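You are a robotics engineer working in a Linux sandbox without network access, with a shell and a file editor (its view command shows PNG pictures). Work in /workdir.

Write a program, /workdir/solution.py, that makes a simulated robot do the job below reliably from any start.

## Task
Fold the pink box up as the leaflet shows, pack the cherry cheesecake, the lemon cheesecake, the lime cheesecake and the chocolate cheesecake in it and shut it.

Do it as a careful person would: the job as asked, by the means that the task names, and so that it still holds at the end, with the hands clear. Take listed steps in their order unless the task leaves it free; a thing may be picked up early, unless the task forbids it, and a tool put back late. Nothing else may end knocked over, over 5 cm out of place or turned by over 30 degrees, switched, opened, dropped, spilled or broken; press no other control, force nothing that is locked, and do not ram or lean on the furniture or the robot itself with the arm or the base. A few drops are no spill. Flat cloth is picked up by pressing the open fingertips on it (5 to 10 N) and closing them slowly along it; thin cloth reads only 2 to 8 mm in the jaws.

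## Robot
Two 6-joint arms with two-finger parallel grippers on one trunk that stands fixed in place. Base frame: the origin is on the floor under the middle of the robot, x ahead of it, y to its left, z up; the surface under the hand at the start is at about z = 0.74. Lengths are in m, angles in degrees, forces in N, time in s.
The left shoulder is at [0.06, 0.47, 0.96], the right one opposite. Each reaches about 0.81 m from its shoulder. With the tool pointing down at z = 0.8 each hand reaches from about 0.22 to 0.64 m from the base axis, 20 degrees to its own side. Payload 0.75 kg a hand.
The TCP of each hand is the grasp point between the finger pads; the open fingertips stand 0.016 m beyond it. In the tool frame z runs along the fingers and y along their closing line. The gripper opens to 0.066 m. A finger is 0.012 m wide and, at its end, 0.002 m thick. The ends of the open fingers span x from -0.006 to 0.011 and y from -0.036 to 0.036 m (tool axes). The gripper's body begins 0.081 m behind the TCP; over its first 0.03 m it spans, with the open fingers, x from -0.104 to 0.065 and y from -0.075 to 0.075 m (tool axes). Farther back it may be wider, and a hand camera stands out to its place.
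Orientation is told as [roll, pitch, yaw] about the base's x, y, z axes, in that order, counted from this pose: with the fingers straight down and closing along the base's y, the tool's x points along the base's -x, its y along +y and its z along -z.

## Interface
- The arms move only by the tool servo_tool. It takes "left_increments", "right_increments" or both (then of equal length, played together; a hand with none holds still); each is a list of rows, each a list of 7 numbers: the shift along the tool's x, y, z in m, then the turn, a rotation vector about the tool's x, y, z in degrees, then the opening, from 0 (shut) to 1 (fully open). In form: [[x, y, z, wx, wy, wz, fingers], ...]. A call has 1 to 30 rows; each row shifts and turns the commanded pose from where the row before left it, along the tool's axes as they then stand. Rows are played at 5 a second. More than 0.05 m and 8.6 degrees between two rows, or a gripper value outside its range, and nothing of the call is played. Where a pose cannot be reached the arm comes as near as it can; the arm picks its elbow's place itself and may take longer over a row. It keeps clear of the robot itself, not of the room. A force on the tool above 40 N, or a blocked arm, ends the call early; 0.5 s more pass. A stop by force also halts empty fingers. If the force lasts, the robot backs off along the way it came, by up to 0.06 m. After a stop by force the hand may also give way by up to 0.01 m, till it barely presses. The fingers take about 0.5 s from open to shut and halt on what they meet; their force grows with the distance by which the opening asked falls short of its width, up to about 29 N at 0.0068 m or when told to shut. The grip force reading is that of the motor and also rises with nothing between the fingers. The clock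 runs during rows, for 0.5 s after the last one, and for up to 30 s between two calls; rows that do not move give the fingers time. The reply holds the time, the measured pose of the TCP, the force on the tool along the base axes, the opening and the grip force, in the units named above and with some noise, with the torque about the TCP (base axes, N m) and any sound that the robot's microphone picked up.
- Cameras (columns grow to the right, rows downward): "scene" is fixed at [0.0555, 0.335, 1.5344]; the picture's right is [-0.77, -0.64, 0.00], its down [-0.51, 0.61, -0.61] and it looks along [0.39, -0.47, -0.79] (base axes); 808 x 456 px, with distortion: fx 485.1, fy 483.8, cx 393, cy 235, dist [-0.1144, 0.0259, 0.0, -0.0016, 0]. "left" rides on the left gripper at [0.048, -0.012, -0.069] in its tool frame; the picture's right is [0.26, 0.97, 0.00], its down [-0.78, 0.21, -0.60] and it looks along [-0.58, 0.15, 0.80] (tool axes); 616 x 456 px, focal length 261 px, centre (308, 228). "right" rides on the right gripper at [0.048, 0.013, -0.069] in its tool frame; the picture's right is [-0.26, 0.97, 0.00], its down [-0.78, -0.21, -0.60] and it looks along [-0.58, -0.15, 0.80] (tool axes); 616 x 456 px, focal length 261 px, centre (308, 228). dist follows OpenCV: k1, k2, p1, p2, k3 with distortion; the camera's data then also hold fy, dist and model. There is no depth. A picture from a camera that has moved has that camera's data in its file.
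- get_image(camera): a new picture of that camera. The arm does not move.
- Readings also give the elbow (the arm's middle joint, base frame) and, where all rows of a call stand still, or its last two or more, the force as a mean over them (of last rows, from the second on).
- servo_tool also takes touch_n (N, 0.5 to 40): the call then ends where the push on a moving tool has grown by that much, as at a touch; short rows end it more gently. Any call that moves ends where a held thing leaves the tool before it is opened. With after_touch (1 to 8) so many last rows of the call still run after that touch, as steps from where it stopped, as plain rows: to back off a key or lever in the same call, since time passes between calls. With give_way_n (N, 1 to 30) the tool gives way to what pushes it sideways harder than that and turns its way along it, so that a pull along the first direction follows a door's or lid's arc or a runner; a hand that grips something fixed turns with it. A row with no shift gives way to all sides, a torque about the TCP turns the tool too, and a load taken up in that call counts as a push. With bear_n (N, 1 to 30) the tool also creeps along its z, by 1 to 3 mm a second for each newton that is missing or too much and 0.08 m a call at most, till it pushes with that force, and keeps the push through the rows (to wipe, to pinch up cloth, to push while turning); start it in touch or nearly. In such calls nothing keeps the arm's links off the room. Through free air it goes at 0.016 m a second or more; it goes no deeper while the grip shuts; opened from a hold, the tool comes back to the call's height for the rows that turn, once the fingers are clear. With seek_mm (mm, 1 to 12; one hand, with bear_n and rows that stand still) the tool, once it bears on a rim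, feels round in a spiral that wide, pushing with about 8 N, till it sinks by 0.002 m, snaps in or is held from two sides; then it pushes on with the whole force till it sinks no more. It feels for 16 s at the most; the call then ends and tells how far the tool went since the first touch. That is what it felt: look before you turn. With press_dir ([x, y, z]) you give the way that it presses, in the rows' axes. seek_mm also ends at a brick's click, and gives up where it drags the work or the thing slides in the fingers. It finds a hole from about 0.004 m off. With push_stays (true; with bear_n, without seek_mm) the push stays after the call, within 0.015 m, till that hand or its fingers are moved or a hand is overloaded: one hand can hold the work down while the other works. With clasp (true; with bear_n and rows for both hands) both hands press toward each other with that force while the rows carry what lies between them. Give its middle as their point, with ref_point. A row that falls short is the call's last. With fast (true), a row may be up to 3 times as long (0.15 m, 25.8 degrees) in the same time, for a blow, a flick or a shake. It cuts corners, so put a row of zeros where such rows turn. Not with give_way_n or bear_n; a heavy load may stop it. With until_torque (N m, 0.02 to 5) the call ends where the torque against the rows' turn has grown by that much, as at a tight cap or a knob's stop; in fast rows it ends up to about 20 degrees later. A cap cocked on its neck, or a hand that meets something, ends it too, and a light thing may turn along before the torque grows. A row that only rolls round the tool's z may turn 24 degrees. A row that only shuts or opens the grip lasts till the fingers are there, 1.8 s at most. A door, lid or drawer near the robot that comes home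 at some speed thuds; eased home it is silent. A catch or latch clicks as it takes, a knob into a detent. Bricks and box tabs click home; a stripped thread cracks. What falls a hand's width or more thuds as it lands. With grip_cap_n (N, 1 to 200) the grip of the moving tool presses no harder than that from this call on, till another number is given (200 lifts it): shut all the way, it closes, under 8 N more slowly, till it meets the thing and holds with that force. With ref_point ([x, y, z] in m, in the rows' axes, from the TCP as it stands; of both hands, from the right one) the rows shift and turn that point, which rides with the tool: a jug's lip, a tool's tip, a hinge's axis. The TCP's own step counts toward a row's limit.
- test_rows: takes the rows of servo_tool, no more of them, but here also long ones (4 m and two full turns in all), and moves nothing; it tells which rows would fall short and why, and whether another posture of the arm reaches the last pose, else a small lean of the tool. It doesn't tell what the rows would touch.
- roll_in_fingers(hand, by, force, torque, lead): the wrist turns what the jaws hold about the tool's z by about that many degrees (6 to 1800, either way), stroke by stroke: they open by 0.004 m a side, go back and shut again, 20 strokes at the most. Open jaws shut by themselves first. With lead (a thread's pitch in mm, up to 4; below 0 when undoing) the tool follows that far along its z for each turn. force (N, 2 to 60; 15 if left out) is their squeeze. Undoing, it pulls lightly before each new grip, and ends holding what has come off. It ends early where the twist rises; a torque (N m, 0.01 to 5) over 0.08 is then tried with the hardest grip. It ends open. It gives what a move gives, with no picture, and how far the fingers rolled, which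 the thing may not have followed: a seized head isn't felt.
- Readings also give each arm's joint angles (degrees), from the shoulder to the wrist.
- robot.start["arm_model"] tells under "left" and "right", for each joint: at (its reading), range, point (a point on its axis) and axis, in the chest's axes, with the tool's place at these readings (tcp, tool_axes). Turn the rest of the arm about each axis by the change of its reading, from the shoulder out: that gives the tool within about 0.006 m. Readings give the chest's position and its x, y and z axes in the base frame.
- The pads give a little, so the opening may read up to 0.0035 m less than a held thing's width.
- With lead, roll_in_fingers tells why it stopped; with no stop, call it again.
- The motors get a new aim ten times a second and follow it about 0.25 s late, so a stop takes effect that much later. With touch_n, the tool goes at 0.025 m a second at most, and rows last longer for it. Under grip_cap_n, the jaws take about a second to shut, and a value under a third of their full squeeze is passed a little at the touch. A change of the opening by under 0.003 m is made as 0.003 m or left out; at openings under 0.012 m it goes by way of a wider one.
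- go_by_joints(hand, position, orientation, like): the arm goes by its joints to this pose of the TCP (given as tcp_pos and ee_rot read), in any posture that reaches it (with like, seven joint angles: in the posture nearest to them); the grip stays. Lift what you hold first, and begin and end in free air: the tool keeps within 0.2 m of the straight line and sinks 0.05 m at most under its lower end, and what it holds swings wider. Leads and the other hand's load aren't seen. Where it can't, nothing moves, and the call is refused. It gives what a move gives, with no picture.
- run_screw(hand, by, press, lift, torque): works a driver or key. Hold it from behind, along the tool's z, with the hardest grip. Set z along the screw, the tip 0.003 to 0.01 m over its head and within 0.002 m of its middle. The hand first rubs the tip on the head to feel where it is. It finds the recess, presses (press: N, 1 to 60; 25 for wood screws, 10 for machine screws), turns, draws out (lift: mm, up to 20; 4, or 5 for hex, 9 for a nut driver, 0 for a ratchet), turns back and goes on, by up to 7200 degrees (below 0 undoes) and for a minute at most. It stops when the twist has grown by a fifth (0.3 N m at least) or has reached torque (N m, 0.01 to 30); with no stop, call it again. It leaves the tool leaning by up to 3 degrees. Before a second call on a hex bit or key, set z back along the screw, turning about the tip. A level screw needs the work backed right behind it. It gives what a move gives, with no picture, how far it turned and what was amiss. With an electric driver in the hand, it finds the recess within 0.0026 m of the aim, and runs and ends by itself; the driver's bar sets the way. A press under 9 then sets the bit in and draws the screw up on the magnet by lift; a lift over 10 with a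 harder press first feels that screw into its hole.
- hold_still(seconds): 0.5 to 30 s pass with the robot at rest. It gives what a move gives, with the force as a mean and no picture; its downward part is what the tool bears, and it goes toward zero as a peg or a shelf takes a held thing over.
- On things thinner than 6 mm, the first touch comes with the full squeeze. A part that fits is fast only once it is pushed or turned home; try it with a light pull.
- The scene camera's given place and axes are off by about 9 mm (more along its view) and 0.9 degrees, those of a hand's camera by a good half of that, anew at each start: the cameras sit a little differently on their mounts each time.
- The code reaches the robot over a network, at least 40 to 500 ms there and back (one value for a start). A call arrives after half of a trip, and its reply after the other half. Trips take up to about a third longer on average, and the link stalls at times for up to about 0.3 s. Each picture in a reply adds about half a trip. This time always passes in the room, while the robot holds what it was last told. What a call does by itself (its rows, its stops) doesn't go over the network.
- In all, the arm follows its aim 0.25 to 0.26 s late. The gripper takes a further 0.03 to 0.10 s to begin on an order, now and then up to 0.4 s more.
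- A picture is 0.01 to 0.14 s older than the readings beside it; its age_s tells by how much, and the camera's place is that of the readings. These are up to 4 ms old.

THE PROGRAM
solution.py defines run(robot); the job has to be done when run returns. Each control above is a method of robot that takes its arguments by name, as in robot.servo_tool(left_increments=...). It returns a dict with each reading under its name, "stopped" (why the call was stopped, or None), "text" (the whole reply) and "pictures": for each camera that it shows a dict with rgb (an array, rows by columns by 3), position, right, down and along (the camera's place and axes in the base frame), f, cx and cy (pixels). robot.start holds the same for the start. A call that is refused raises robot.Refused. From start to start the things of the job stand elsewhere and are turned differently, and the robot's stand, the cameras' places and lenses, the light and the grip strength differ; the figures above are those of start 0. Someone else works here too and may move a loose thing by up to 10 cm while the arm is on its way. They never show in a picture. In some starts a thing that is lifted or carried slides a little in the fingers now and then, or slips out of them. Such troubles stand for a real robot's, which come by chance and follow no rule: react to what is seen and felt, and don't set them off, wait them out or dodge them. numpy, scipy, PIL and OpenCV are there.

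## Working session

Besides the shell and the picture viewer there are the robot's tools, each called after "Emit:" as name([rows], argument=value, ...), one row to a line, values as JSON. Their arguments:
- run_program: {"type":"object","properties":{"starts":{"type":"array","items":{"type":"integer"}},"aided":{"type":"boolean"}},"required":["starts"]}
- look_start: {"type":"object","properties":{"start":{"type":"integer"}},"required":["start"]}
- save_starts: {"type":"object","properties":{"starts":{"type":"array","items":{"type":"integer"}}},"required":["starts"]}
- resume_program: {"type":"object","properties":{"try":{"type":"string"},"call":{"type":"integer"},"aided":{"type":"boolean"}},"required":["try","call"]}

Start 0 reads:
t: 0.0
left_tcp_pos: [0.3827, 0.168, 0.9699]
left_ee_rot: [0.5, 0.4, 0.0]
left_force: [-0.2, 0.3, -0.2]
left_wrist_torque: [-0.04, 0.02, -0.02]
left_grip_width: 0.066
left_grip_force: 0.1
left_joint angles: [43.1, 18.1, 0.0, 82.8, 0.0, 79.7, 43.0]
left_elbow: [0.1689, 0.3681, 1.2268]
right_tcp_pos: [0.3736, -0.1888, 1.0222]
right_ee_rot: [-0.5, 0.5, 0.1]
right_force: [-0.3, 0.2, -0.3]
right_wrist_torque: [0.04, 0.01, -0.01]
right_grip_width: 0.066
right_grip_force: 0.1
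right_joint angles: [41.9, 12.7, 0.0, 80.7, 0.0, 87.3, 41.8]
right_elbow: [0.1519, -0.387, 1.24]
chest position: [-0.0001, -0.0001, 0.9601]
chest axes: [[1.0, 0.0004, 0.0], [-0.0004, 1.0, 0.0], [0.0, 0.0, 1.0]]
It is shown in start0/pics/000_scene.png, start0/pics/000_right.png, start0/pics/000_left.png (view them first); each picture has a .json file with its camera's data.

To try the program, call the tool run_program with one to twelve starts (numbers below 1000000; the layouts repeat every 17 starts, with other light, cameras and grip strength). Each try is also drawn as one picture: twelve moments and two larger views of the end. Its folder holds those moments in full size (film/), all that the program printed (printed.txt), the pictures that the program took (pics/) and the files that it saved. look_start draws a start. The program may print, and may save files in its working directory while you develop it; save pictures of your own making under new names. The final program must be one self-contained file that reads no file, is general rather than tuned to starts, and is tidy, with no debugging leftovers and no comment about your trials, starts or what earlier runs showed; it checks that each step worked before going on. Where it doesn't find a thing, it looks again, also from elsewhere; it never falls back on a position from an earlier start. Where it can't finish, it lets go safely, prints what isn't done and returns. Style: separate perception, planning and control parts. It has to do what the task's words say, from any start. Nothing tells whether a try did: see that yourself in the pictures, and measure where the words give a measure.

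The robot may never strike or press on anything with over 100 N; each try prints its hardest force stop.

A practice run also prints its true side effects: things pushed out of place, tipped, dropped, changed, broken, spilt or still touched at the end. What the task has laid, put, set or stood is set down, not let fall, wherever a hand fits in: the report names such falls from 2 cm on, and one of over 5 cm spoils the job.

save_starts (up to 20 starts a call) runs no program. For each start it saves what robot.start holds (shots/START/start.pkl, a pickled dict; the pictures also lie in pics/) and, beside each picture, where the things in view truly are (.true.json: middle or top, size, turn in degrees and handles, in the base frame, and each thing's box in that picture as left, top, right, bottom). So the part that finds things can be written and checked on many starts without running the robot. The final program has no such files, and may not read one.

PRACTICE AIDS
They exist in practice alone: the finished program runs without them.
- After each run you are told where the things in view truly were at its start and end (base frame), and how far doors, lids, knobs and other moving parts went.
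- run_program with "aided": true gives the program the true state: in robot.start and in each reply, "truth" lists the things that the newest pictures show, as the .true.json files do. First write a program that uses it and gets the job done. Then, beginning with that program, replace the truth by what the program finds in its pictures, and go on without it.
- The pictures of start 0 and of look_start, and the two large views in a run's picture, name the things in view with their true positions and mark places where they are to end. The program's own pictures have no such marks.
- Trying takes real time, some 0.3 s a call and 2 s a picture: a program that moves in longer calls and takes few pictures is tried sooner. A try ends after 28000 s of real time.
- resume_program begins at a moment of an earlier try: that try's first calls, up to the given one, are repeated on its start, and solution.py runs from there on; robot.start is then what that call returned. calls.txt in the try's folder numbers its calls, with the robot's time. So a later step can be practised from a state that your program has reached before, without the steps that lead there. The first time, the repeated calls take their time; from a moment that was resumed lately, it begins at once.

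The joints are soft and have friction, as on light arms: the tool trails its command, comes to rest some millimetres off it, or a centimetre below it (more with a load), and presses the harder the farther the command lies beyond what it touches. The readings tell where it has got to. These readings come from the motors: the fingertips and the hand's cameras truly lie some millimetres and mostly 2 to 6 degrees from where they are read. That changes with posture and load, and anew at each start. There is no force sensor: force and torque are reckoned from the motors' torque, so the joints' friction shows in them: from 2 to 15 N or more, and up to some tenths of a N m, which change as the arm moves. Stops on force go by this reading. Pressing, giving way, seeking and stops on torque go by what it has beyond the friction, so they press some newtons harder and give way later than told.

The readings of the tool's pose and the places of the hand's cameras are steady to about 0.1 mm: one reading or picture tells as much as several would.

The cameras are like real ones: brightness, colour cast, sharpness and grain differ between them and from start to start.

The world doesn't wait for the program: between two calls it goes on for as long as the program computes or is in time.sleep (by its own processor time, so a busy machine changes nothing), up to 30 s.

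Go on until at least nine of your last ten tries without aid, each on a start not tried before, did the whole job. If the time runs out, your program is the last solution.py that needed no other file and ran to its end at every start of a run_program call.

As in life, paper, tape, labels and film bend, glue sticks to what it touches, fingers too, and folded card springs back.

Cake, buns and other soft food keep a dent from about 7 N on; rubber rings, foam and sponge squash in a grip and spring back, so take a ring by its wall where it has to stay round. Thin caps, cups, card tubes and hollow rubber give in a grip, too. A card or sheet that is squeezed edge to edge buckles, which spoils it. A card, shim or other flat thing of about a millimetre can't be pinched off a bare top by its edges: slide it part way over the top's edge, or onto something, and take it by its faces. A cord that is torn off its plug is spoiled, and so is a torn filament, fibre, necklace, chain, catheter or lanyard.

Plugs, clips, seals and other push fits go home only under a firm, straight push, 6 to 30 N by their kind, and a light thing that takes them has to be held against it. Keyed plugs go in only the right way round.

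```bash
cd /workdir; ls -laR . | head -100; cat start0/pics/*.json; nproc; free -g; python3 --version
```

```text
.:
total 16
drwxr-xr-x  4 agent agent 4096 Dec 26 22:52 .
drwxr-xr-x 22 root  root  4096 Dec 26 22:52 ..
drwxr-xr-x  2 agent agent 4096 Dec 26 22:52 pics
drwxr-xr-x  3 agent agent 4096 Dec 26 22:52 start0

./pics:
total 8
drwxr-xr-x 2 agent agent 4096 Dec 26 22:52 .
drwxr-xr-x 4 agent agent 4096 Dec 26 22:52 ..

./start0:
total 12
drwxr-xr-x 3 agent agent 4096 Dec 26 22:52 .
drwxr-xr-x 4 agent agent 4096 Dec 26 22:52 ..
drwxr-xr-x 2 agent agent 4096 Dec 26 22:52 pics

./start0/pics:
total 1256
drwxr-xr-x 2 agent agent   4096 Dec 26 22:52 .
drwxr-xr-x 3 agent agent   4096 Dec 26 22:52 ..
-rw-r--r-- 1 agent agent    197 Jan  1  1970 000_left.json
-rw-r--r-- 1 agent agent 328951 Jan  1  1970 000_left.png
-rw-r--r-- 1 agent agent    201 Jan  1  1970 000_right.json
-rw-r--r-- 1 agent agent 356950 Jan  1  1970 000_right.png
-rw-r--r-- 1 agent agent    271 Jan  1  1970 000_scene.json
-rw-r--r-- 1 agent agent 572661 Jan  1  1970 000_scene.png
{"position": [0.335, 0.1542, 1.0397], "right": [-0.2571, 0.9663, 0.0075], "down": [0.7796, 0.2028, 0.5926], "along": [0.5711, 0.1581, -0.8055], "f": 261.1, "cx": 308.0, "cy": 228.0, "age_s": 0.083}{"position": [0.3261, -0.1762, 1.0917], "right": [0.2533, 0.9673, -0.0124], "down": [0.7805, -0.1968, 0.5935], "along": [0.5716, -0.1601, -0.8047], "f": 261.1, "cx": 308.0, "cy": 228.0, "age_s": 0.086}{"position": [0.0555, 0.335, 1.5344], "right": [-0.7679, -0.6406, 0.0], "down": [-0.506, 0.6066, -0.6131], "along": [0.3928, -0.4708, -0.79], "f": 485.1, "cx": 393.0, "cy": 235.0, "fy": 483.8, "dist": [-0.1144, 0.0259, 0.0, -0.0016, 0], "model": "radial", "age_s": 0.088}2
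               total        used        free      shared  buff/cache   available
Mem:               3           0           3           0           0           3
Swap:              0           0           0
Python 3.13.15
```

View /workdir/start0/pics/000_scene.png

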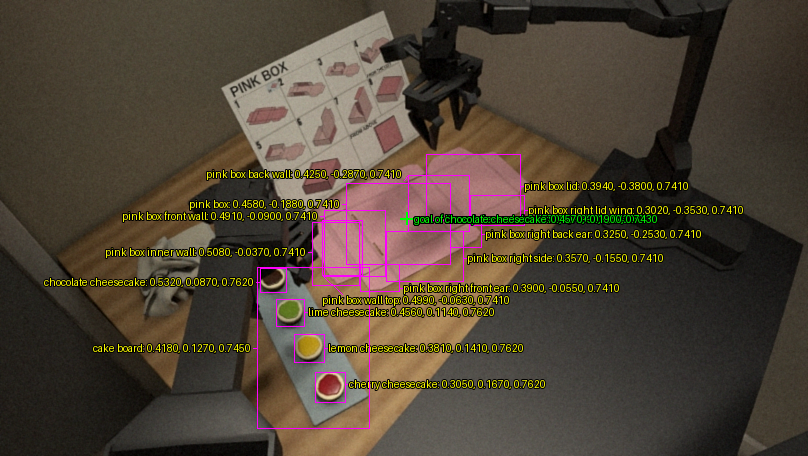

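View /workdir/start0/pics/000_right.png

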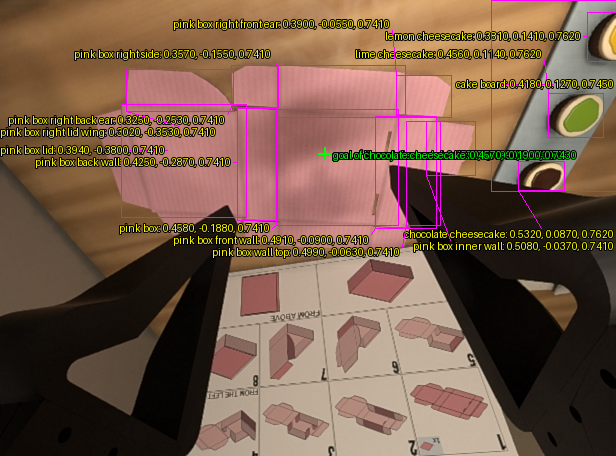

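View /workdir/start0/pics/000_left.png

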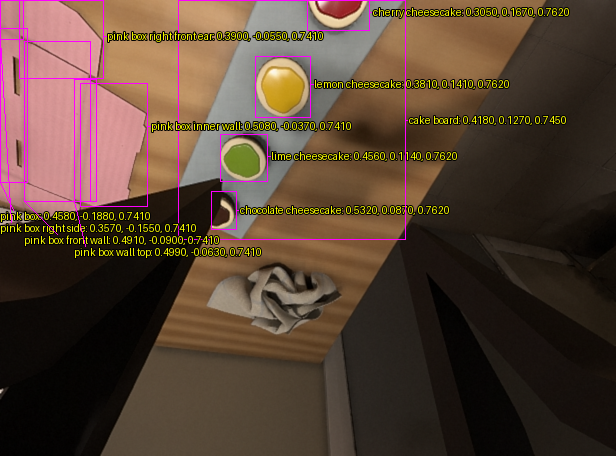

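Emit:
save_starts(starts=[0,1,2,3,4,5,6,7,8,9,10,11,12,13,14,15,16])

```text
shots/0: start.pkl, pics/000_scene.true.json, pics/000_right.true.json, pics/000_left.true.json
shots/1: start.pkl, pics/000_scene.true.json, pics/000_right.true.json, pics/000_left.true.json
shots/2: start.pkl, pics/000_scene.true.json, pics/000_right.true.json, pics/000_left.true.json
shots/3: start.pkl, pics/000_scene.true.json, pics/000_right.true.json, pics/000_left.true.json
shots/4: start.pkl, pics/000_scene.true.json, pics/000_right.true.json, pics/000_left.true.json
shots/5: start.pkl, pics/000_scene.true.json, pics/000_right.true.json, pics/000_left.true.json
shots/6: start.pkl, pics/000_scene.true.json, pics/000_right.true.json, pics/000_left.true.json
shots/7: start.pkl, pics/000_scene.true.json, pics/000_right.true.json, pics/000_left.true.json
shots/8: start.pkl, pics/000_scene.true.json, pics/000_right.true.json, pics/000_left.true.json
shots/9: start.pkl, pics/000_scene.true.json, pics/000_right.true.json, pics/000_left.true.json
shots/10: start.pkl, pics/000_scene.true.json, pics/000_right.true.json, pics/000_left.true.json
shots/11: start.pkl, pics/000_scene.true.json, pics/000_right.true.json, pics/000_left.true.json
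shots/12: start.pkl, pics/000_scene.true.json, pics/000_right.true.json, pics/000_left.true.json
shots/13: start.pkl, pics/000_scene.true.json, pics/000_right.true.json, pics/000_left.true.json
shots/14: start.pkl, pics/000_scene.true.json, pics/000_right.true.json, pics/000_left.true.json
shots/15: start.pkl, pics/000_scene.true.json, pics/000_right.true.json, pics/000_left.true.json
shots/16: start.pkl, pics/000_scene.true.json, pics/000_right.true.json, pics/000_left.true.json
```

```bash
cd /workdir; ls -R shots/0; python3 -c "
import json,pickle
print(json.dumps(json.load(open('shots/0/pics/000_scene.true.json')),indent=None))
s=pickle.load(open('shots/0/start.pkl','rb'))
for k,v in s.items():
    if k=='pictures':
        for c,p in v.items(): print(c,{kk:(vv if kk!='rgb' else vv.shape) for kk,vv in p.items()})
    else: print(k,':',v)
"; pip list 2>/dev/null
```

```text
shots/0:
pics
start.pkl

shots/0/pics:
000_left.json
000_left.png
000_left.true.json
000_right.json
000_right.png
000_right.true.json
000_scene.json
000_scene.png
000_scene.true.json
{"time_s": 0.0, "things": [{"name": "pink box", "centre": [0.458, -0.188, 0.741], "size": [0.163, 0.158, 0.003], "yaw": 162.0, "tilt": 0, "foot_top_z": [0.74, 0.743], "box": [346, 183, 450, 264]}, {"name": "cherry cheesecake", "centre": [0.305, 0.167, 0.762], "size": [0.048, 0.048, 0.024], "yaw": -110.0, "tilt": 0, "foot_top_z": [0.75, 0.774], "box": [315, 372, 345, 402]}, {"name": "pink box inside", "top": [0.457, -0.19, 0.743], "size": [0.136, 0.121], "yaw": 162.0}, {"name": "lemon cheesecake", "centre": [0.381, 0.141, 0.762], "size": [0.048, 0.048, 0.024], "yaw": -60.0, "tilt": 0, "foot_top_z": [0.75, 0.774], "box": [294, 334, 324, 362]}, {"name": "lime cheesecake", "centre": [0.456, 0.114, 0.762], "size": [0.048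, 0.048, 0.024], "yaw": -10.0, "tilt": 0, "foot_top_z": [0.75, 0.774], "box": [276, 299, 304, 326]}, {"name": "chocolate cheesecake", "centre": [0.532, 0.087, 0.762], "size": [0.048, 0.048, 0.024], "yaw": 40.0, "tilt": 0, "foot_top_z": [0.75, 0.774], "box": [260, 268, 286, 292]}, {"name": "cake board", "centre": [0.418, 0.127, 0.745], "size": [0.1, 0.32, 0.01], "yaw": -110.0, "tilt": 0, "foot_top_z": [0.74, 0.75], "box": [257, 267, 369, 428]}, {"name": "pink box right side", "centre": [0.357, -0.155, 0.741], "moves": "turns", "axis": [0.31, 0.95, 0.0], "pivot": [0.381, -0.162, 0.741], "now": -0.0, "shut_open": [90.0, 0.0], "box": [386, 231, 463, 281]}, {"name": "pink box right back ear", "centre": [0.325, -0.253, 0.741], "handles": [[0.322, -0.274, 0.741]], "moves": "turns", "axis": [-0.95, 0.31, 0.0], "pivot": [0.333, -0.226, 0.741], "now": 0.0, "shut_open": [90.0, 0.0], "box": [450, 222, 481, 247]}, {"name": "pink box back wall", "centre": [0.425, -0.287, 0.741], "moves": "turns", "axis": [-0.95, 0.31, 0.0], "pivot": [0.433, -0.263, 0.741], "now": -0.0, "shut_open": [90.0, 0.0], "box": [408, 175, 469, 231]}, {"name": "pink box right front ear", "centre": [0.39, -0.055, 0.741], "handles": [[0.402, -0.035, 0.741]], "moves": "turns", "axis": [0.95, -0.31, 0.0], "pivot": [0.38, -0.083, 0.741], "now": -0.0, "shut_open": [90.0, 0.0], "box": [360, 264, 399, 291]}, {"name": "pink box front wall", "centre": [0.491, -0.09, 0.741], "moves": "turns", "axis": [0.95, -0.31, 0.0], "pivot": [0.483, -0.113, 0.741], "now": -0.0, "shut_open": [90.0, 0.0], "box": [324, 210, 385, 276]}, {"name": "pink box inner wall", "centre": [0.508, -0.037, 0.741], "handles": [[0.513, -0.022, 0.741]], "moves": "turns", "axis": [0.95, -0.31, 0.0], "pivot": [0.5, -0.06, 0.741], "now": 0.0, "shut_open": [90.0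, 0.0], "box": [312, 222, 359, 285]}, {"name": "pink box right lid wing", "centre": [0.302, -0.353, 0.741], "handles": [[0.285, -0.359, 0.741]], "moves": "turns", "axis": [0.31, 0.95, 0.0], "pivot": [0.321, -0.356, 0.741], "now": 0.0, "shut_open": [90.0, 0.0], "box": [470, 195, 524, 225]}, {"name": "pink box wall top", "centre": [0.499, -0.063, 0.741], "moves": "turns", "axis": [0.95, -0.31, 0.0], "pivot": [0.498, -0.066, 0.741], "now": -0.0, "shut_open": [90.0, 0.0], "box": [322, 220, 362, 275]}, {"name": "pink box lid", "centre": [0.394, -0.38, 0.741], "moves": "turns", "axis": [-0.95, 0.31, 0.0], "pivot": [0.418, -0.31, 0.741], "now": 0.0, "shut_open": [90.0, 0.0], "box": [426, 154, 520, 220]}]}
stopped : None
text : t: 0.0
left_tcp_pos: [0.3827, 0.168, 0.9699]
left_ee_rot: [0.5, 0.4, 0.0]
left_force: [-0.2, 0.3, -0.2]
left_wrist_torque: [-0.04, 0.02, -0.02]
left_grip_width: 0.066
left_grip_force: 0.1
left_joint angles: [43.1, 18.1, 0.0, 82.8, 0.0, 79.7, 43.0]
left_elbow: [0.1689, 0.3681, 1.2268]
right_tcp_pos: [0.3736, -0.1888, 1.0222]
right_ee_rot: [-0.5, 0.5, 0.1]
right_force: [-0.3, 0.2, -0.3]
right_wrist_torque: [0.04, 0.01, -0.01]
right_grip_width: 0.066
right_grip_force: 0.1
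right_joint angles: [41.9, 12.7, 0.0, 80.7, 0.0, 87.3, 41.8]
right_elbow: [0.1519, -0.387, 1.24]
chest position: [-0.0001, -0.0001, 0.9601]
chest axes: [[1.0, 0.0004, 0.0], [-0.0004, 1.0, 0.0], [0.0, 0.0, 1.0]]
t : 0.0
left_tcp_pos : [0.3827, 0.168, 0.9699]
left_ee_rot : [0.5, 0.4, 0.0]
left_force : [-0.2, 0.3, -0.2]
left_wrist_torque : [-0.04, 0.02, -0.02]
left_grip_width : 0.066
left_grip_force : 0.1
left_joint angles : [43.1, 18.1, 0.0, 82.8, 0.0, 79.7, 43.0]
left_elbow : [0.1689, 0.3681, 1.2268]
right_tcp_pos : [0.3736, -0.1888, 1.0222]
right_ee_rot : [-0.5, 0.5, 0.1]
right_force : [-0.3, 0.2, -0.3]
right_wrist_torque : [0.04, 0.01, -0.01]
right_grip_width : 0.066
right_grip_force : 0.1
right_joint angles : [41.9, 12.7, 0.0, 80.7, 0.0, 87.3, 41.8]
right_elbow : [0.1519, -0.387, 1.24]
chest position : [-0.0001, -0.0001, 0.9601]
chest axes : [[1.0, 0.0004, 0.0], [-0.0004, 1.0, 0.0], [0.0, 0.0, 1.0]]
scene {'position': array([0.0555, 0.335 , 1.5344]), 'right': array([-0.7679, -0.6406,  0.    ]), 'down': array([-0.506 ,  0.6066, -0.6131]), 'along': array([ 0.3928, -0.4708, -0.79  ]), 'f': 485.1, 'cx': 393.0, 'cy': 235.0, 'fy': 483.8, 'dist': array([-0.1144,  0.0259,  0.    , -0.0016,  0.    ]), 'model': 'radial', 'age_s': 0.088, 'rgb': (456, 808, 3)}
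right {'position': array([ 0.3261, -0.1762,  1.0917]), 'right': array([ 0.2533,  0.9673, -0.0124]), 'down': array([ 0.7805, -0.1968,  0.5935]), 'along': array([ 0.5716, -0.1601, -0.8047]), 'f': 261.1, 'cx': 308.0, 'cy': 228.0, 'age_s': 0.086, 'rgb': (456, 616, 3)}
left {'position': array([0.335 , 0.1542, 1.0397]), 'right': array([-0.2571,  0.9663,  0.0075]), 'down': array([0.7796, 0.2028, 0.5926]), 'along': array([ 0.5711,  0.1581, -0.8055]), 'f': 261.1, 'cx': 308.0, 'cy': 228.0, 'age_s': 0.083, 'rgb': (456, 616, 3)}
arm_model : {'left': {'at': [43.11, 18.11, 0.0, 82.84, -0.02, 79.73, 43.0], 'range': [[-175.0, 175.0], [-104.0, 70.0], [0.0, 0.0], [2.0, 178.0], [-175.0, 175.0], [-105.0, 126.0], [-175.0, 175.0]], 'point': [[0.06, 0.47, -0.0481], [0.06, 0.47, 0.0], [0.06, 0.47, 0.0], [0.1694, 0.3676, 0.2666], [0.3128, 0.2334, 0.2287], [0.3844, 0.1663, 0.2097], [0.3836, 0.1672, 0.1049]], 'axis': [[0.0, 0.0, -1.0], [0.6833, 0.7301, 0.0], [0.0, 0.0, 0.0], [0.6833, 0.7301, 0.0], [-0.7168, 0.6709, 0.1899], [0.6834, 0.73, 0.0004], [0.0084, -0.0083, 0.9999]], 'slides': [False, False, False, False, False, False, False], 'tcp': [0.3828, 0.168, 0.01], 'tool_axes': [[-1.0, 0.0011, 0.0076], [0.0012, 1.0, 0.0083], [-0.0076, 0.0083, -0.9999]]}, 'right': {'at': [41.91, 12.71, 0.0, 80.68, -0.04, 87.31, 41.81], 'range': [[-175.0, 175.0], [-104.0, 70.0], [0.0, 0.0], [2.0, 178.0], [-175.0, 175.0], [-105.0, 126.0], [-175.0, 175.0]], 'point': [[0.06, -0.47, -0.048], [0.06, -0.47, 0.0], [0.06, -0.47, 0.0], [0.1523, -0.3871, 0.2796], [0.3009, -0.2538, 0.2677], [0.3752, -0.1871, 0.2618], [0.3743, -0.188, 0.1571]], 'axis': [[0.0, 0.0, 1.0], [-0.6679, 0.7442, 0.0], [0.0, 0.0, 0.0], [-0.6679, 0.7442, 0.0], [0.7429, 0.6668, -0.0591], [-0.6679, 0.7442, -0.0006], [-0.0087, -0.0086, -0.9999]], 'slides': [False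, False, False, False, False, False, False], 'tcp': [0.3736, -0.1888, 0.0621], 'tool_axes': [[-1.0, -0.0008, 0.0079], [-0.0009, 1.0, -0.0086], [-0.0079, -0.0086, -0.9999]]}}
```

View /workdir/shots/0/pics/000_scene.png

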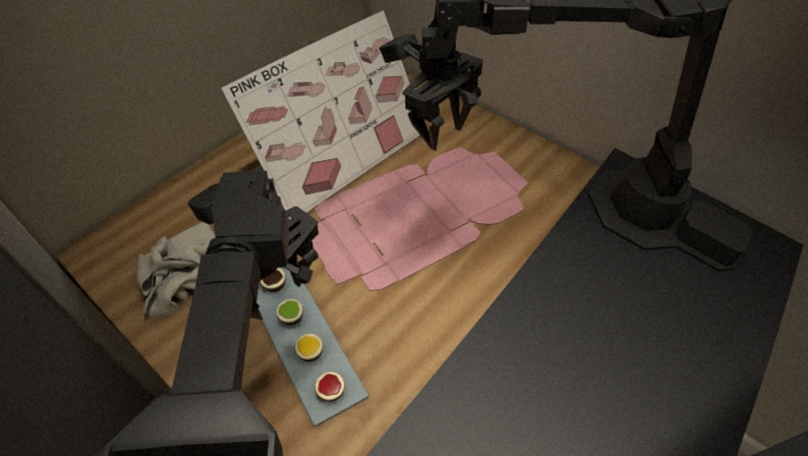

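```bash
cd /workdir; mkdir -p tmp; python3 -c "
import json,pickle,cv2,numpy as np
ims=[]
for s in range(17):
    im=cv2.imread(f'shots/{s}/pics/000_scene.png')
    cv2.putText(im,str(s),(10,30),0,1,(0,255,255),2)
    ims.append(cv2.resize(im,(606,342),interpolation=cv2.INTER_AREA))
ims.append(ims[0]*0)
cv2.imwrite('tmp/m1.png',np.vstack([np.hstack(ims[i*3:i*3+3]) for i in range(3)]))
cv2.imwrite('tmp/m2.png',np.vstack([np.hstack(ims[i*3:i*3+3]) for i in range(3,6)]))
for s in range(17):
    th={}
    for c in ['scene','left','right']:
        for t in json.load(open(f'shots/{s}/pics/000_{c}.true.json'))['things']: th[t['name']]=t
    b=th['pink box']; cb=th['cake board']
    st=pickle.load(open(f'shots/{s}/start.pkl','rb'))
    print(s,b['centre'],b['size'],b['yaw'],'in',th['pink box inside']['size'],'board',cb['centre'],cb['yaw'],[ (n[:3],th[n]['centre'][:2],th[n]['size'][0]) for n in th if 'cheese' in n], [n for n in th if not n.startswith('pink box') and 'cheese' not in n and n!='cake board'], st['chest position'],st['chest axes'][0])
"
```

```text
0 [0.458, -0.188, 0.741] [0.163, 0.158, 0.003] 162.0 in [0.136, 0.121] board [0.418, 0.127, 0.745] -110.0 [('che', [0.305, 0.167], 0.048), ('lem', [0.381, 0.141], 0.048), ('lim', [0.456, 0.114], 0.048), ('cho', [0.532, 0.087], 0.048)] [] [-0.0001, -0.0001, 0.9601] [1.0, 0.0004, 0.0]
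1 [0.435, -0.234, 0.741] [0.163, 0.158, 0.003] 168.0 in [0.136, 0.121] board [0.48, 0.083, 0.745] -92.0 [('che', [0.36, 0.087], 0.048), ('lem', [0.44, 0.085], 0.048), ('lim', [0.52, 0.082], 0.048), ('cho', [0.6, 0.079], 0.048)] [] [-0.0, 0.0, 0.9601] [1.0, 0.0, 0.0]Traceback (most recent call last):
  File "<string>", line 15, in <module>
    b=th['pink box']; cb=th['cake board']
                         ~~^^^^^^^^^^^^^^
KeyError: 'cake board'
```

View /workdir/tmp/m1.png

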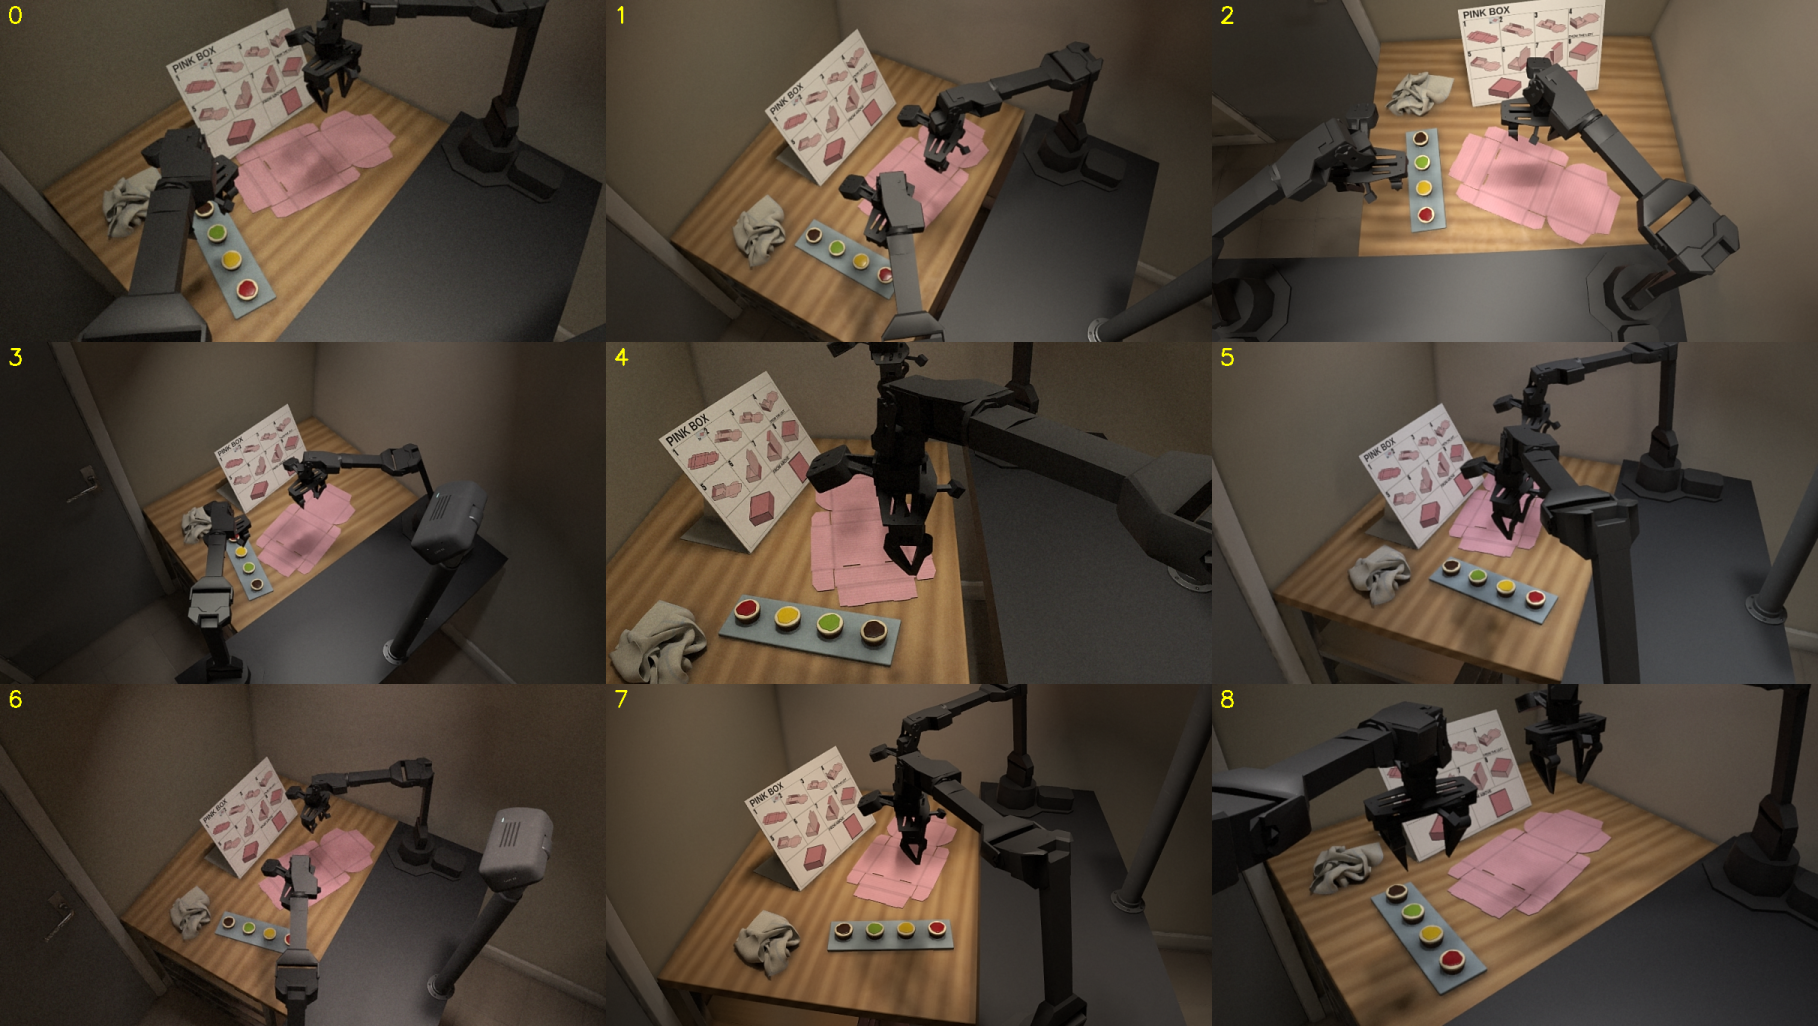

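View /workdir/tmp/m2.png

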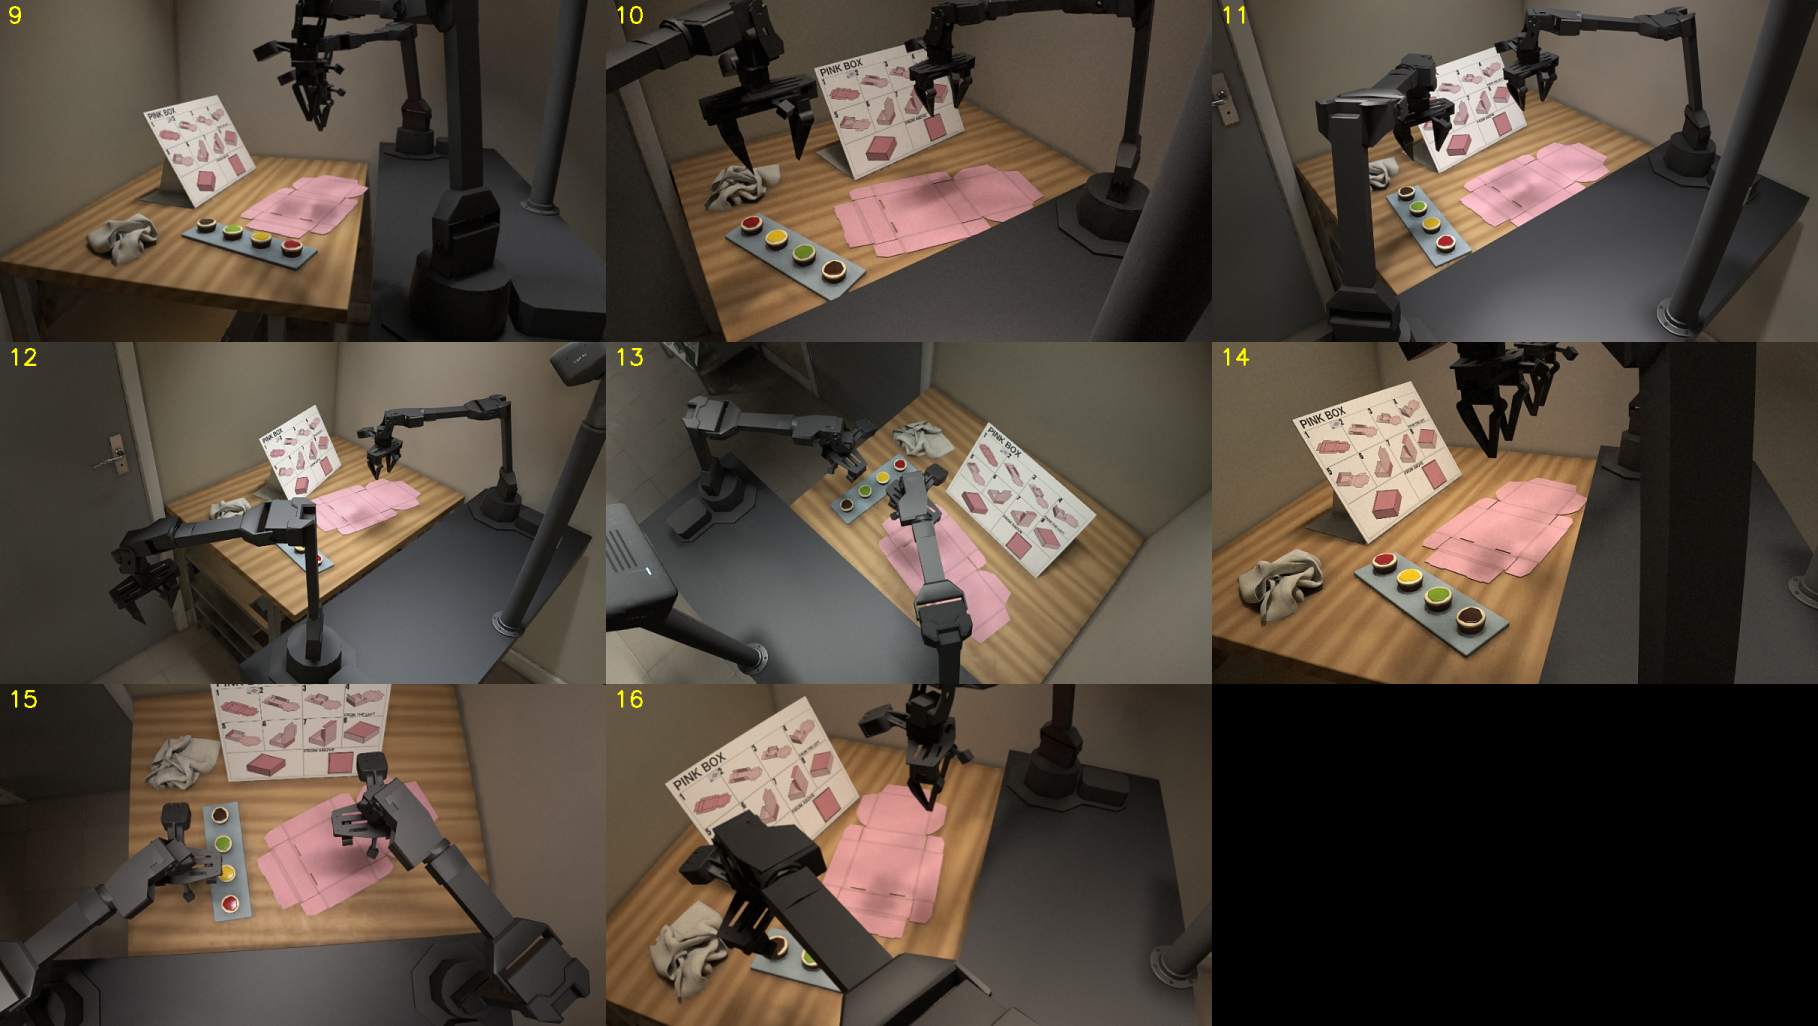

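```bash
cd /workdir; python3 -c "
import json,pickle,cv2,numpy as np
names=set()
for s in range(17):
    th={}
    for c in ['scene','left','right']:
        for t in json.load(open(f'shots/{s}/pics/000_{c}.true.json'))['things']: th[t['name']]=t
    names|=set(th)
    b=th['pink box']; cb=th.get('cake board',{'centre':None,'yaw':None})
    st=pickle.load(open(f'shots/{s}/start.pkl','rb'))
    print(s,b['centre'],b['size'],b['yaw'],'board',cb['centre'],cb['yaw'],[ (n[:3],th[n]['centre'][:2]) for n in th if 'cheese' in n])
    print('    ',st['left_tcp_pos'],st['left_ee_rot'],st['right_tcp_pos'],st['right_ee_rot'],st['chest position'],st['arm_model']['left']['point'][1], st['pictures']['scene']['position'],st['pictures']['scene']['f'],st['pictures']['scene']['rgb'].shape,st['pictures']['left']['f'],st['pictures']['left']['rgb'].shape, st['pictures']['left'].get('dist'))
print(names)
for t in json.load(open(f'shots/2/pics/000_scene.true.json'))['things']: print(t)
"; pip list 2>/dev/null; python3 -c "import numpy,scipy,cv2,PIL;print(numpy.__version__,scipy.__version__,cv2.__version__,PIL.__version__)"; which gcc g++ cc; python3 -c "import mujoco"; python3 -c "import matplotlib"
```

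```text
0 [0.458, -0.188, 0.741] [0.163, 0.158, 0.003] 162.0 board [0.418, 0.127, 0.745] -110.0 [('che', [0.305, 0.167]), ('lem', [0.381, 0.141]), ('lim', [0.456, 0.114]), ('cho', [0.532, 0.087])]
     [0.3827, 0.168, 0.9699] [0.5, 0.4, 0.0] [0.3736, -0.1888, 1.0222] [-0.5, 0.5, 0.1] [-0.0001, -0.0001, 0.9601] [0.06, 0.47, 0.0] [0.0555 0.335  1.5344] 485.1 (456, 808, 3) 261.1 (456, 616, 3) None
1 [0.435, -0.234, 0.741] [0.163, 0.158, 0.003] 168.0 board [0.48, 0.083, 0.745] -92.0 [('che', [0.36, 0.087]), ('lem', [0.44, 0.085]), ('lim', [0.52, 0.082]), ('cho', [0.6, 0.079])]
     [0.347, 0.0713, 1.0318] [0.7, 0.4, 0.0] [0.322, -0.1468, 1.0508] [-0.5, 0.4, 0.1] [-0.0, 0.0, 0.9601] [0.06, 0.47, 0.0] [0.1472 0.4226 1.9019] 578.6 (456, 808, 3) 261.1 (456, 616, 3) None
2 [0.412, -0.209, 0.741] [0.163, 0.158, 0.003] 155.0 board None None [('che', [0.296, 0.044]), ('lem', [0.375, 0.053]), ('lim', [0.455, 0.061]), ('cho', [0.534, 0.069])]
     [0.2823, 0.0678, 1.0635] [0.6, 0.3, 0.0] [0.403, -0.2472, 1.0334] [-0.4, 0.6, 0.1] [-0.0001, 0.0001, 0.9599] [0.06, 0.47, 0.0] [ 0.0684 -0.1564  1.7169] 457.4 (456, 808, 3) 261.1 (456, 616, 3) None
3 [0.395, -0.093, 0.741] [0.163, 0.158, 0.003] -165.0 board [0.43, 0.152, 0.745] 76.0 [('che', [0.547, 0.123]), ('lem', [0.469, 0.143]), ('lim', [0.391, 0.162]), ('cho', [0.314, 0.181])]
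     [0.3422, 0.2402, 1.0379] [0.2, 0.5, 0.0] [0.3436, -0.0852, 1.0205] [-0.6, 0.5, 0.0] [-0.0001, 0.0, 0.9599] [0.06, 0.47, 0.0] [-0.3571  0.574   2.1879] 578.6 (456, 808, 3) 261.1 (456, 616, 3) None
4 [0.416, -0.178, 0.741] [0.163, 0.158, 0.003] -168.0 board [0.499, 0.074, 0.745] 82.0 [('che', [0.618, 0.057]), ('lem', [0.539, 0.069]), ('lim', [0.459, 0.08]), ('cho', [0.38, 0.091])]
     [0.3222, 0.1462, 1.0132] [0.5, 0.4, 0.0] [0.3594, -0.2143, 1.059] [-0.4, 0.3, 0.0] [-0.0001, 0.0002, 0.9599] [0.06, 0.47, 0.0] [0.3222 0.5613 1.361 ] 570.3 (456, 808, 3) 261.1 (456, 616, 3) None
5 [0.499, -0.268, 0.742] [0.163, 0.158, 0.003] -176.0 board [0.413, 0.04, 0.745] -99.0 [('che', [0.295, 0.059]), ('lem', [0.374, 0.046]), ('lim', [0.453, 0.034]), ('cho', [0.532, 0.021])]
     [0.3468, 0.0701, 0.9796] [0.7, 0.5, -0.1] [0.3898, -0.246, 1.0027] [-0.2, 0.4, 0.2] [0.0, -0.0, 0.9601] [0.06, 0.47, 0.0] [0.1171 0.7753 1.5174] 578.6 (456, 808, 3) 261.1 (456, 616, 3) None
6 [0.414, -0.237, 0.741] [0.163, 0.158, 0.003] 155.0 board None None [('che', [0.317, 0.056]), ('lem', [0.395, 0.073]), ('lim', [0.473, 0.09]), ('cho', [0.551, 0.107])]
     [0.2836, 0.0619, 1.0607] [0.6, 0.3, -0.1] [0.4081, -0.2931, 0.9939] [-0.4, 0.6, 0.1] [0.0, 0.0001, 0.96] [0.06, 0.47, 0.0] [-0.0573  0.6458  2.1773] 578.6 (456, 808, 3) 261.1 (456, 616, 3) None
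7 [0.418, -0.184, 0.741] [0.163, 0.158, 0.003] 168.0 board [0.398, 0.116, 0.745] -80.0 [('che', [0.28, 0.096]), ('lem', [0.359, 0.109]), ('lim', [0.438, 0.123]), ('cho', [0.517, 0.136])]
     [0.336, 0.1119, 1.0311] [0.7, 0.5, -0.1] [0.3941, -0.229, 0.9786] [-0.4, 0.4, 0.1] [0.0002, -0.0001, 0.9601] [0.06, 0.47, 0.0] [0.259 0.878 1.595] 578.6 (456, 808, 3) 261.1 (456, 616, 3) None
8 [0.498, -0.206, 0.741] [0.163, 0.158, 0.003] -166.0 board [0.444, 0.098, 0.745] -92.0 [('che', [0.324, 0.104]), ('lem', [0.404, 0.1]), ('lim', [0.484, 0.097]), ('cho', [0.564, 0.093])]
     [0.3275, 0.1345, 1.0101] [0.6, 0.4, -0.1] [0.3226, -0.146, 1.0538] [-0.6, 0.4, 0.1] [0.0001, -0.0001, 0.9599] [0.06, 0.47, 0.0] [-0.1493  0.3485  1.3663] 578.6 (456, 808, 3) 261.1 (456, 616, 3) None
9 [0.382, -0.115, 0.741] [0.163, 0.158, 0.003] 165.0 board None None [('che', [0.353, 0.173]), ('lem', [0.429, 0.148]), ('lim', [0.505, 0.123]), ('cho', [0.581, 0.098])]
     [0.3203, 0.1523, 1.0634] [0.6, 0.4, -0.1] [0.337, -0.1065, 0.9881] [-0.6, 0.4, 0.1] [-0.0001, -0.0001, 0.9601] [0.06, 0.47, 0.0] [0.1885 1.0008 1.1943] 578.6 (456, 808, 3) 261.1 (456, 616, 3) None
10 [0.397, -0.239, 0.741] [0.163, 0.158, 0.003] 168.0 board None None [('che', [0.517, 0.116]), ('lem', [0.443, 0.084]), ('lim', [0.37, 0.051]), ('cho', [0.297, 0.019])]
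     [0.2742, 0.0941, 1.0608] [0.6, 0.4, -0.1] [0.421, -0.317, 0.9806] [-0.1, 0.5, 0.1] [-0.0, -0.0002, 0.96] [0.06, 0.47, 0.0] [-0.2675  0.2293  1.3906] 578.6 (456, 808, 3) 261.1 (456, 616, 3) None
11 [0.373, -0.142, 0.741] [0.163, 0.158, 0.003] -179.0 board [0.42, 0.166, 0.745] -97.0 [('che', [0.301, 0.18]), ('lem', [0.381, 0.171]), ('lim', [0.46, 0.161]), ('cho', [0.539, 0.152])]
     [0.3843, 0.1655, 0.986] [0.4, 0.5, -0.1] [0.3337, -0.1184, 1.0427] [-0.5, 0.5, 0.0] [0.0001, 0.0003, 0.9599] [0.06, 0.47, 0.0] [-0.3731  0.5596  1.4952] 578.6 (456, 808, 3) 261.1 (456, 616, 3) None
12 [0.522, -0.201, 0.741] [0.163, 0.158, 0.003] 168.0 board None None [('che', [0.381, 0.143]), ('lem', [0.46, 0.134])]
     [0.3313, 0.7091, 0.9739] [-1.4, 1.6, 0.0] [0.3822, -0.1689, 0.982] [-0.5, 0.6, 0.1] [-0.0002, 0.0, 0.9601] [0.06, 0.47, 0.0] [-0.3529  0.9197  1.7216] 578.6 (456, 808, 3) 261.1 (456, 616, 3) None
13 [0.401, -0.135, 0.741] [0.163, 0.158, 0.003] 169.0 board [0.445, 0.173, 0.745] 85.0 [('che', [0.565, 0.162]), ('lem', [0.485, 0.169]), ('lim', [0.406, 0.177]), ('cho', [0.326, 0.184])]
     [0.3221, 0.1461, 1.0274] [0.4, 0.5, -0.1] [0.341, -0.095, 1.0313] [-0.6, 0.5, 0.1] [-0.0001, 0.0001, 0.96] [0.06, 0.47, 0.0] [-0.0345 -0.4044  2.0446] 578.6 (456, 808, 3) 261.1 (456, 616, 3) None
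14 [0.36, -0.215, 0.741] [0.163, 0.158, 0.003] 167.0 board [0.425, 0.052, 0.745] 63.0 [('che', [0.533, -0.002]), ('lem', [0.461, 0.034]), ('lim', [0.39, 0.069]), ('cho', [0.318, 0.105])]
     [0.2739, 0.0948, 1.0682] [0.5, 0.4, 0.0] [0.2673, -0.1119, 1.0671] [-0.6, 0.3, 0.1] [0.0001, 0.0001, 0.9599] [0.06, 0.47, 0.0] [0.1315 0.5964 1.2402] 578.6 (456, 808, 3) 261.1 (456, 616, 3) None
15 [0.42, -0.208, 0.741] [0.163, 0.158, 0.003] -155.0 board [0.416, 0.068, 0.745] -85.0 [('che', [0.296, 0.058]), ('lem', [0.376, 0.065]), ('lim', [0.456, 0.071]), ('cho', [0.536, 0.077])]
     [0.3396, 0.1003, 0.9897] [0.6, 0.4, 0.0] [0.3825, -0.2547, 1.0471] [-0.4, 0.5, 0.1] [-0.0, -0.0001, 0.9601] [0.06, 0.47, 0.0] [ 0.205  -0.1014  1.762 ] 519.6 (456, 808, 3) 261.1 (456, 616, 3) None
16 [0.397, -0.145, 0.741] [0.163, 0.158, 0.003] -174.0 board [0.41, 0.132, 0.745] -87.0 [('che', [0.29, 0.126]), ('lem', [0.37, 0.13]), ('lim', [0.45, 0.133]), ('cho', [0.529, 0.137]), ('che', [0.697, 0.195])]
     [0.4223, 0.2255, 0.9944] [0.4, 0.5, 0.0] [0.2829, -0.0632, 1.0627] [-0.8, 0.4, 0.0] [0.0, -0.0, 0.96] [0.06, 0.47, 0.0] [0.1616 0.4945 1.515 ] 578.6 (456, 808, 3) 261.1 (456, 616, 3) None
{'pink box left back ear', 'lime cheesecake', 'chocolate cheesecake', 'pink box left lid wing', 'lemon cheesecake', 'pink box front wall', 'pink box right lid wing', 'cherry cheesecake', 'pink box right side', 'pink box lid', 'cake board', 'pink box right front ear', 'pink box', 'pink box wall top', 'pink box inner wall', 'pink box right back ear', 'pink box back wall', 'pink box left side', 'cheesecloth', 'pink box left front ear', 'pink box inside'}
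{'name': 'pink box', 'centre': [0.412, -0.209, 0.741], 'size': [0.163, 0.158, 0.003], 'yaw': 155.0, 'tilt': 0, 'foot_top_z': [0.74, 0.743], 'box': [355, 191, 448, 280]}
{'name': 'cherry cheesecake', 'centre': [0.296, 0.044, 0.762], 'size': [0.048, 0.048, 0.024], 'yaw': -84.0, 'tilt': 0, 'foot_top_z': [0.75, 0.774], 'box': [274, 276, 298, 298]}
{'name': 'pink box inside', 'top': [0.412, -0.21, 0.743], 'size': [0.136, 0.121], 'yaw': 155.0}
{'name': 'lemon cheesecake', 'centre': [0.375, 0.053, 0.762], 'size': [0.048, 0.048, 0.024], 'yaw': -34.0, 'tilt': 0, 'foot_top_z': [0.75, 0.774], 'box': [271, 241, 295, 262]}
{'name': 'lime cheesecake', 'centre': [0.455, 0.061, 0.762], 'size': [0.048, 0.048, 0.024], 'yaw': 16.0, 'tilt': 0, 'foot_top_z': [0.75, 0.774], 'box': [270, 207, 292, 228]}
{'name': 'chocolate cheesecake', 'centre': [0.534, 0.069, 0.762], 'size': [0.048, 0.048, 0.024], 'yaw': 66.0, 'tilt': 0, 'foot_top_z': [0.75, 0.774], 'box': [268, 175, 289, 196]}
{'name': 'pink box back wall', 'centre': [0.368, -0.303, 0.741], 'moves': 'turns', 'axis': [-0.9, 0.43, 0.0], 'pivot': [0.379, -0.28, 0.741], 'now': -0.0, 'shut_open': [90.0, 0.0], 'box': [423, 215, 469, 288]}
{'name': 'pink box left side', 'centre': [0.508, -0.254, 0.741], 'moves': 'turns', 'axis': [-0.43, -0.9, 0.0], 'pivot': [0.486, -0.244, 0.741], 'now': -0.0, 'shut_open': [90.0, 0.0], 'box': [385, 174, 455, 215]}
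{'name': 'pink box right side', 'centre': [0.316, -0.163, 0.741], 'moves': 'turns', 'axis': [0.43, 0.9, 0.0], 'pivot': [0.339, -0.174, 0.741], 'now': -0.0, 'shut_open': [90.0, 0.0], 'box': [347, 254, 421, 300]}
{'name': 'pink box left back ear', 'centre': [0.464, -0.347, 0.741], 'handles': [[0.446, -0.362, 0.741]], 'moves': 'turns', 'axis': [-0.9, 0.43, 0.0], 'pivot': [0.477, -0.323, 0.741], 'now': 0.0, 'shut_open': [90.0, 0.0], 'box': [448, 198, 475, 223]}
{'name': 'pink box right back ear', 'centre': [0.273, -0.257, 0.741], 'handles': [[0.267, -0.278, 0.741]], 'moves': 'turns', 'axis': [-0.9, 0.43, 0.0], 'pivot': [0.284, -0.232, 0.741], 'now': 0.0, 'shut_open': [90.0, 0.0], 'box': [414, 281, 445, 306]}
{'name': 'pink box front wall', 'centre': [0.457, -0.115, 0.741], 'moves': 'turns', 'axis': [0.9, -0.43, 0.0], 'pivot': [0.446, -0.137, 0.741], 'now': -0.0, 'shut_open': [90.0, 0.0], 'box': [335, 183, 385, 253]}
{'name': 'pink box wall top', 'centre': [0.469, -0.09, 0.741], 'moves': 'turns', 'axis': [0.9, -0.43, 0.0], 'pivot': [0.467, -0.093, 0.741], 'now': -0.0, 'shut_open': [90.0, 0.0], 'box': [334, 183, 365, 243]}
{'name': 'pink box lid', 'centre': [0.326, -0.392, 0.741], 'moves': 'turns', 'axis': [-0.9, 0.43, 0.0], 'pivot': [0.358, -0.325, 0.741], 'now': 0.0, 'shut_open': [90.0, 0.0], 'box': [444, 226, 531, 313]}
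{'name': 'pink box left front ear', 'centre': [0.553, -0.159, 0.741], 'handles': [[0.554, -0.134, 0.741]], 'moves': 'turns', 'axis': [0.9, -0.43, 0.0], 'pivot': [0.541, -0.186, 0.741], 'now': -0.0, 'shut_open': [90.0, 0.0], 'box': [363, 169, 394, 191]}
{'name': 'pink box right front ear', 'centre': [0.361, -0.069, 0.741], 'handles': [[0.375, -0.05, 0.741]], 'moves': 'turns', 'axis': [0.9, -0.43, 0.0], 'pivot': [0.348, -0.095, 0.741], 'now': -0.0, 'shut_open': [90.0, 0.0], 'box': [325, 245, 356, 273]}
2.3.5 1.16.1 4.12.0 12.3.0which: no gcc in (/usr/local/sbin:/usr/local/bin:/usr/sbin:/usr/bin:/sbin:/bin)
which: no g++ in (/usr/local/sbin:/usr/local/bin:/usr/sbin:/usr/bin:/sbin:/bin)
which: no cc in (/usr/local/sbin:/usr/local/bin:/usr/sbin:/usr/bin:/sbin:/bin)
Traceback (most recent call last):
  File "<string>", line 1, in <module>
    import matplotlib
ModuleNotFoundError: No module named 'matplotlib'
```

```bash
cd /workdir; python3 -c "
import cv2,numpy as np
ims=[]
for s in range(17):
    im=cv2.imread(f'shots/{s}/pics/000_right.png')
    cv2.putText(im,str(s),(10,30),0,1,(0,255,255),2)
    ims.append(cv2.resize(im,(462,342),interpolation=cv2.INTER_AREA))
cv2.imwrite('tmp/m1.png',np.vstack([np.hstack(ims[i*4:i*4+4]) for i in range(3)]))
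"
```

```text
(no output)
```

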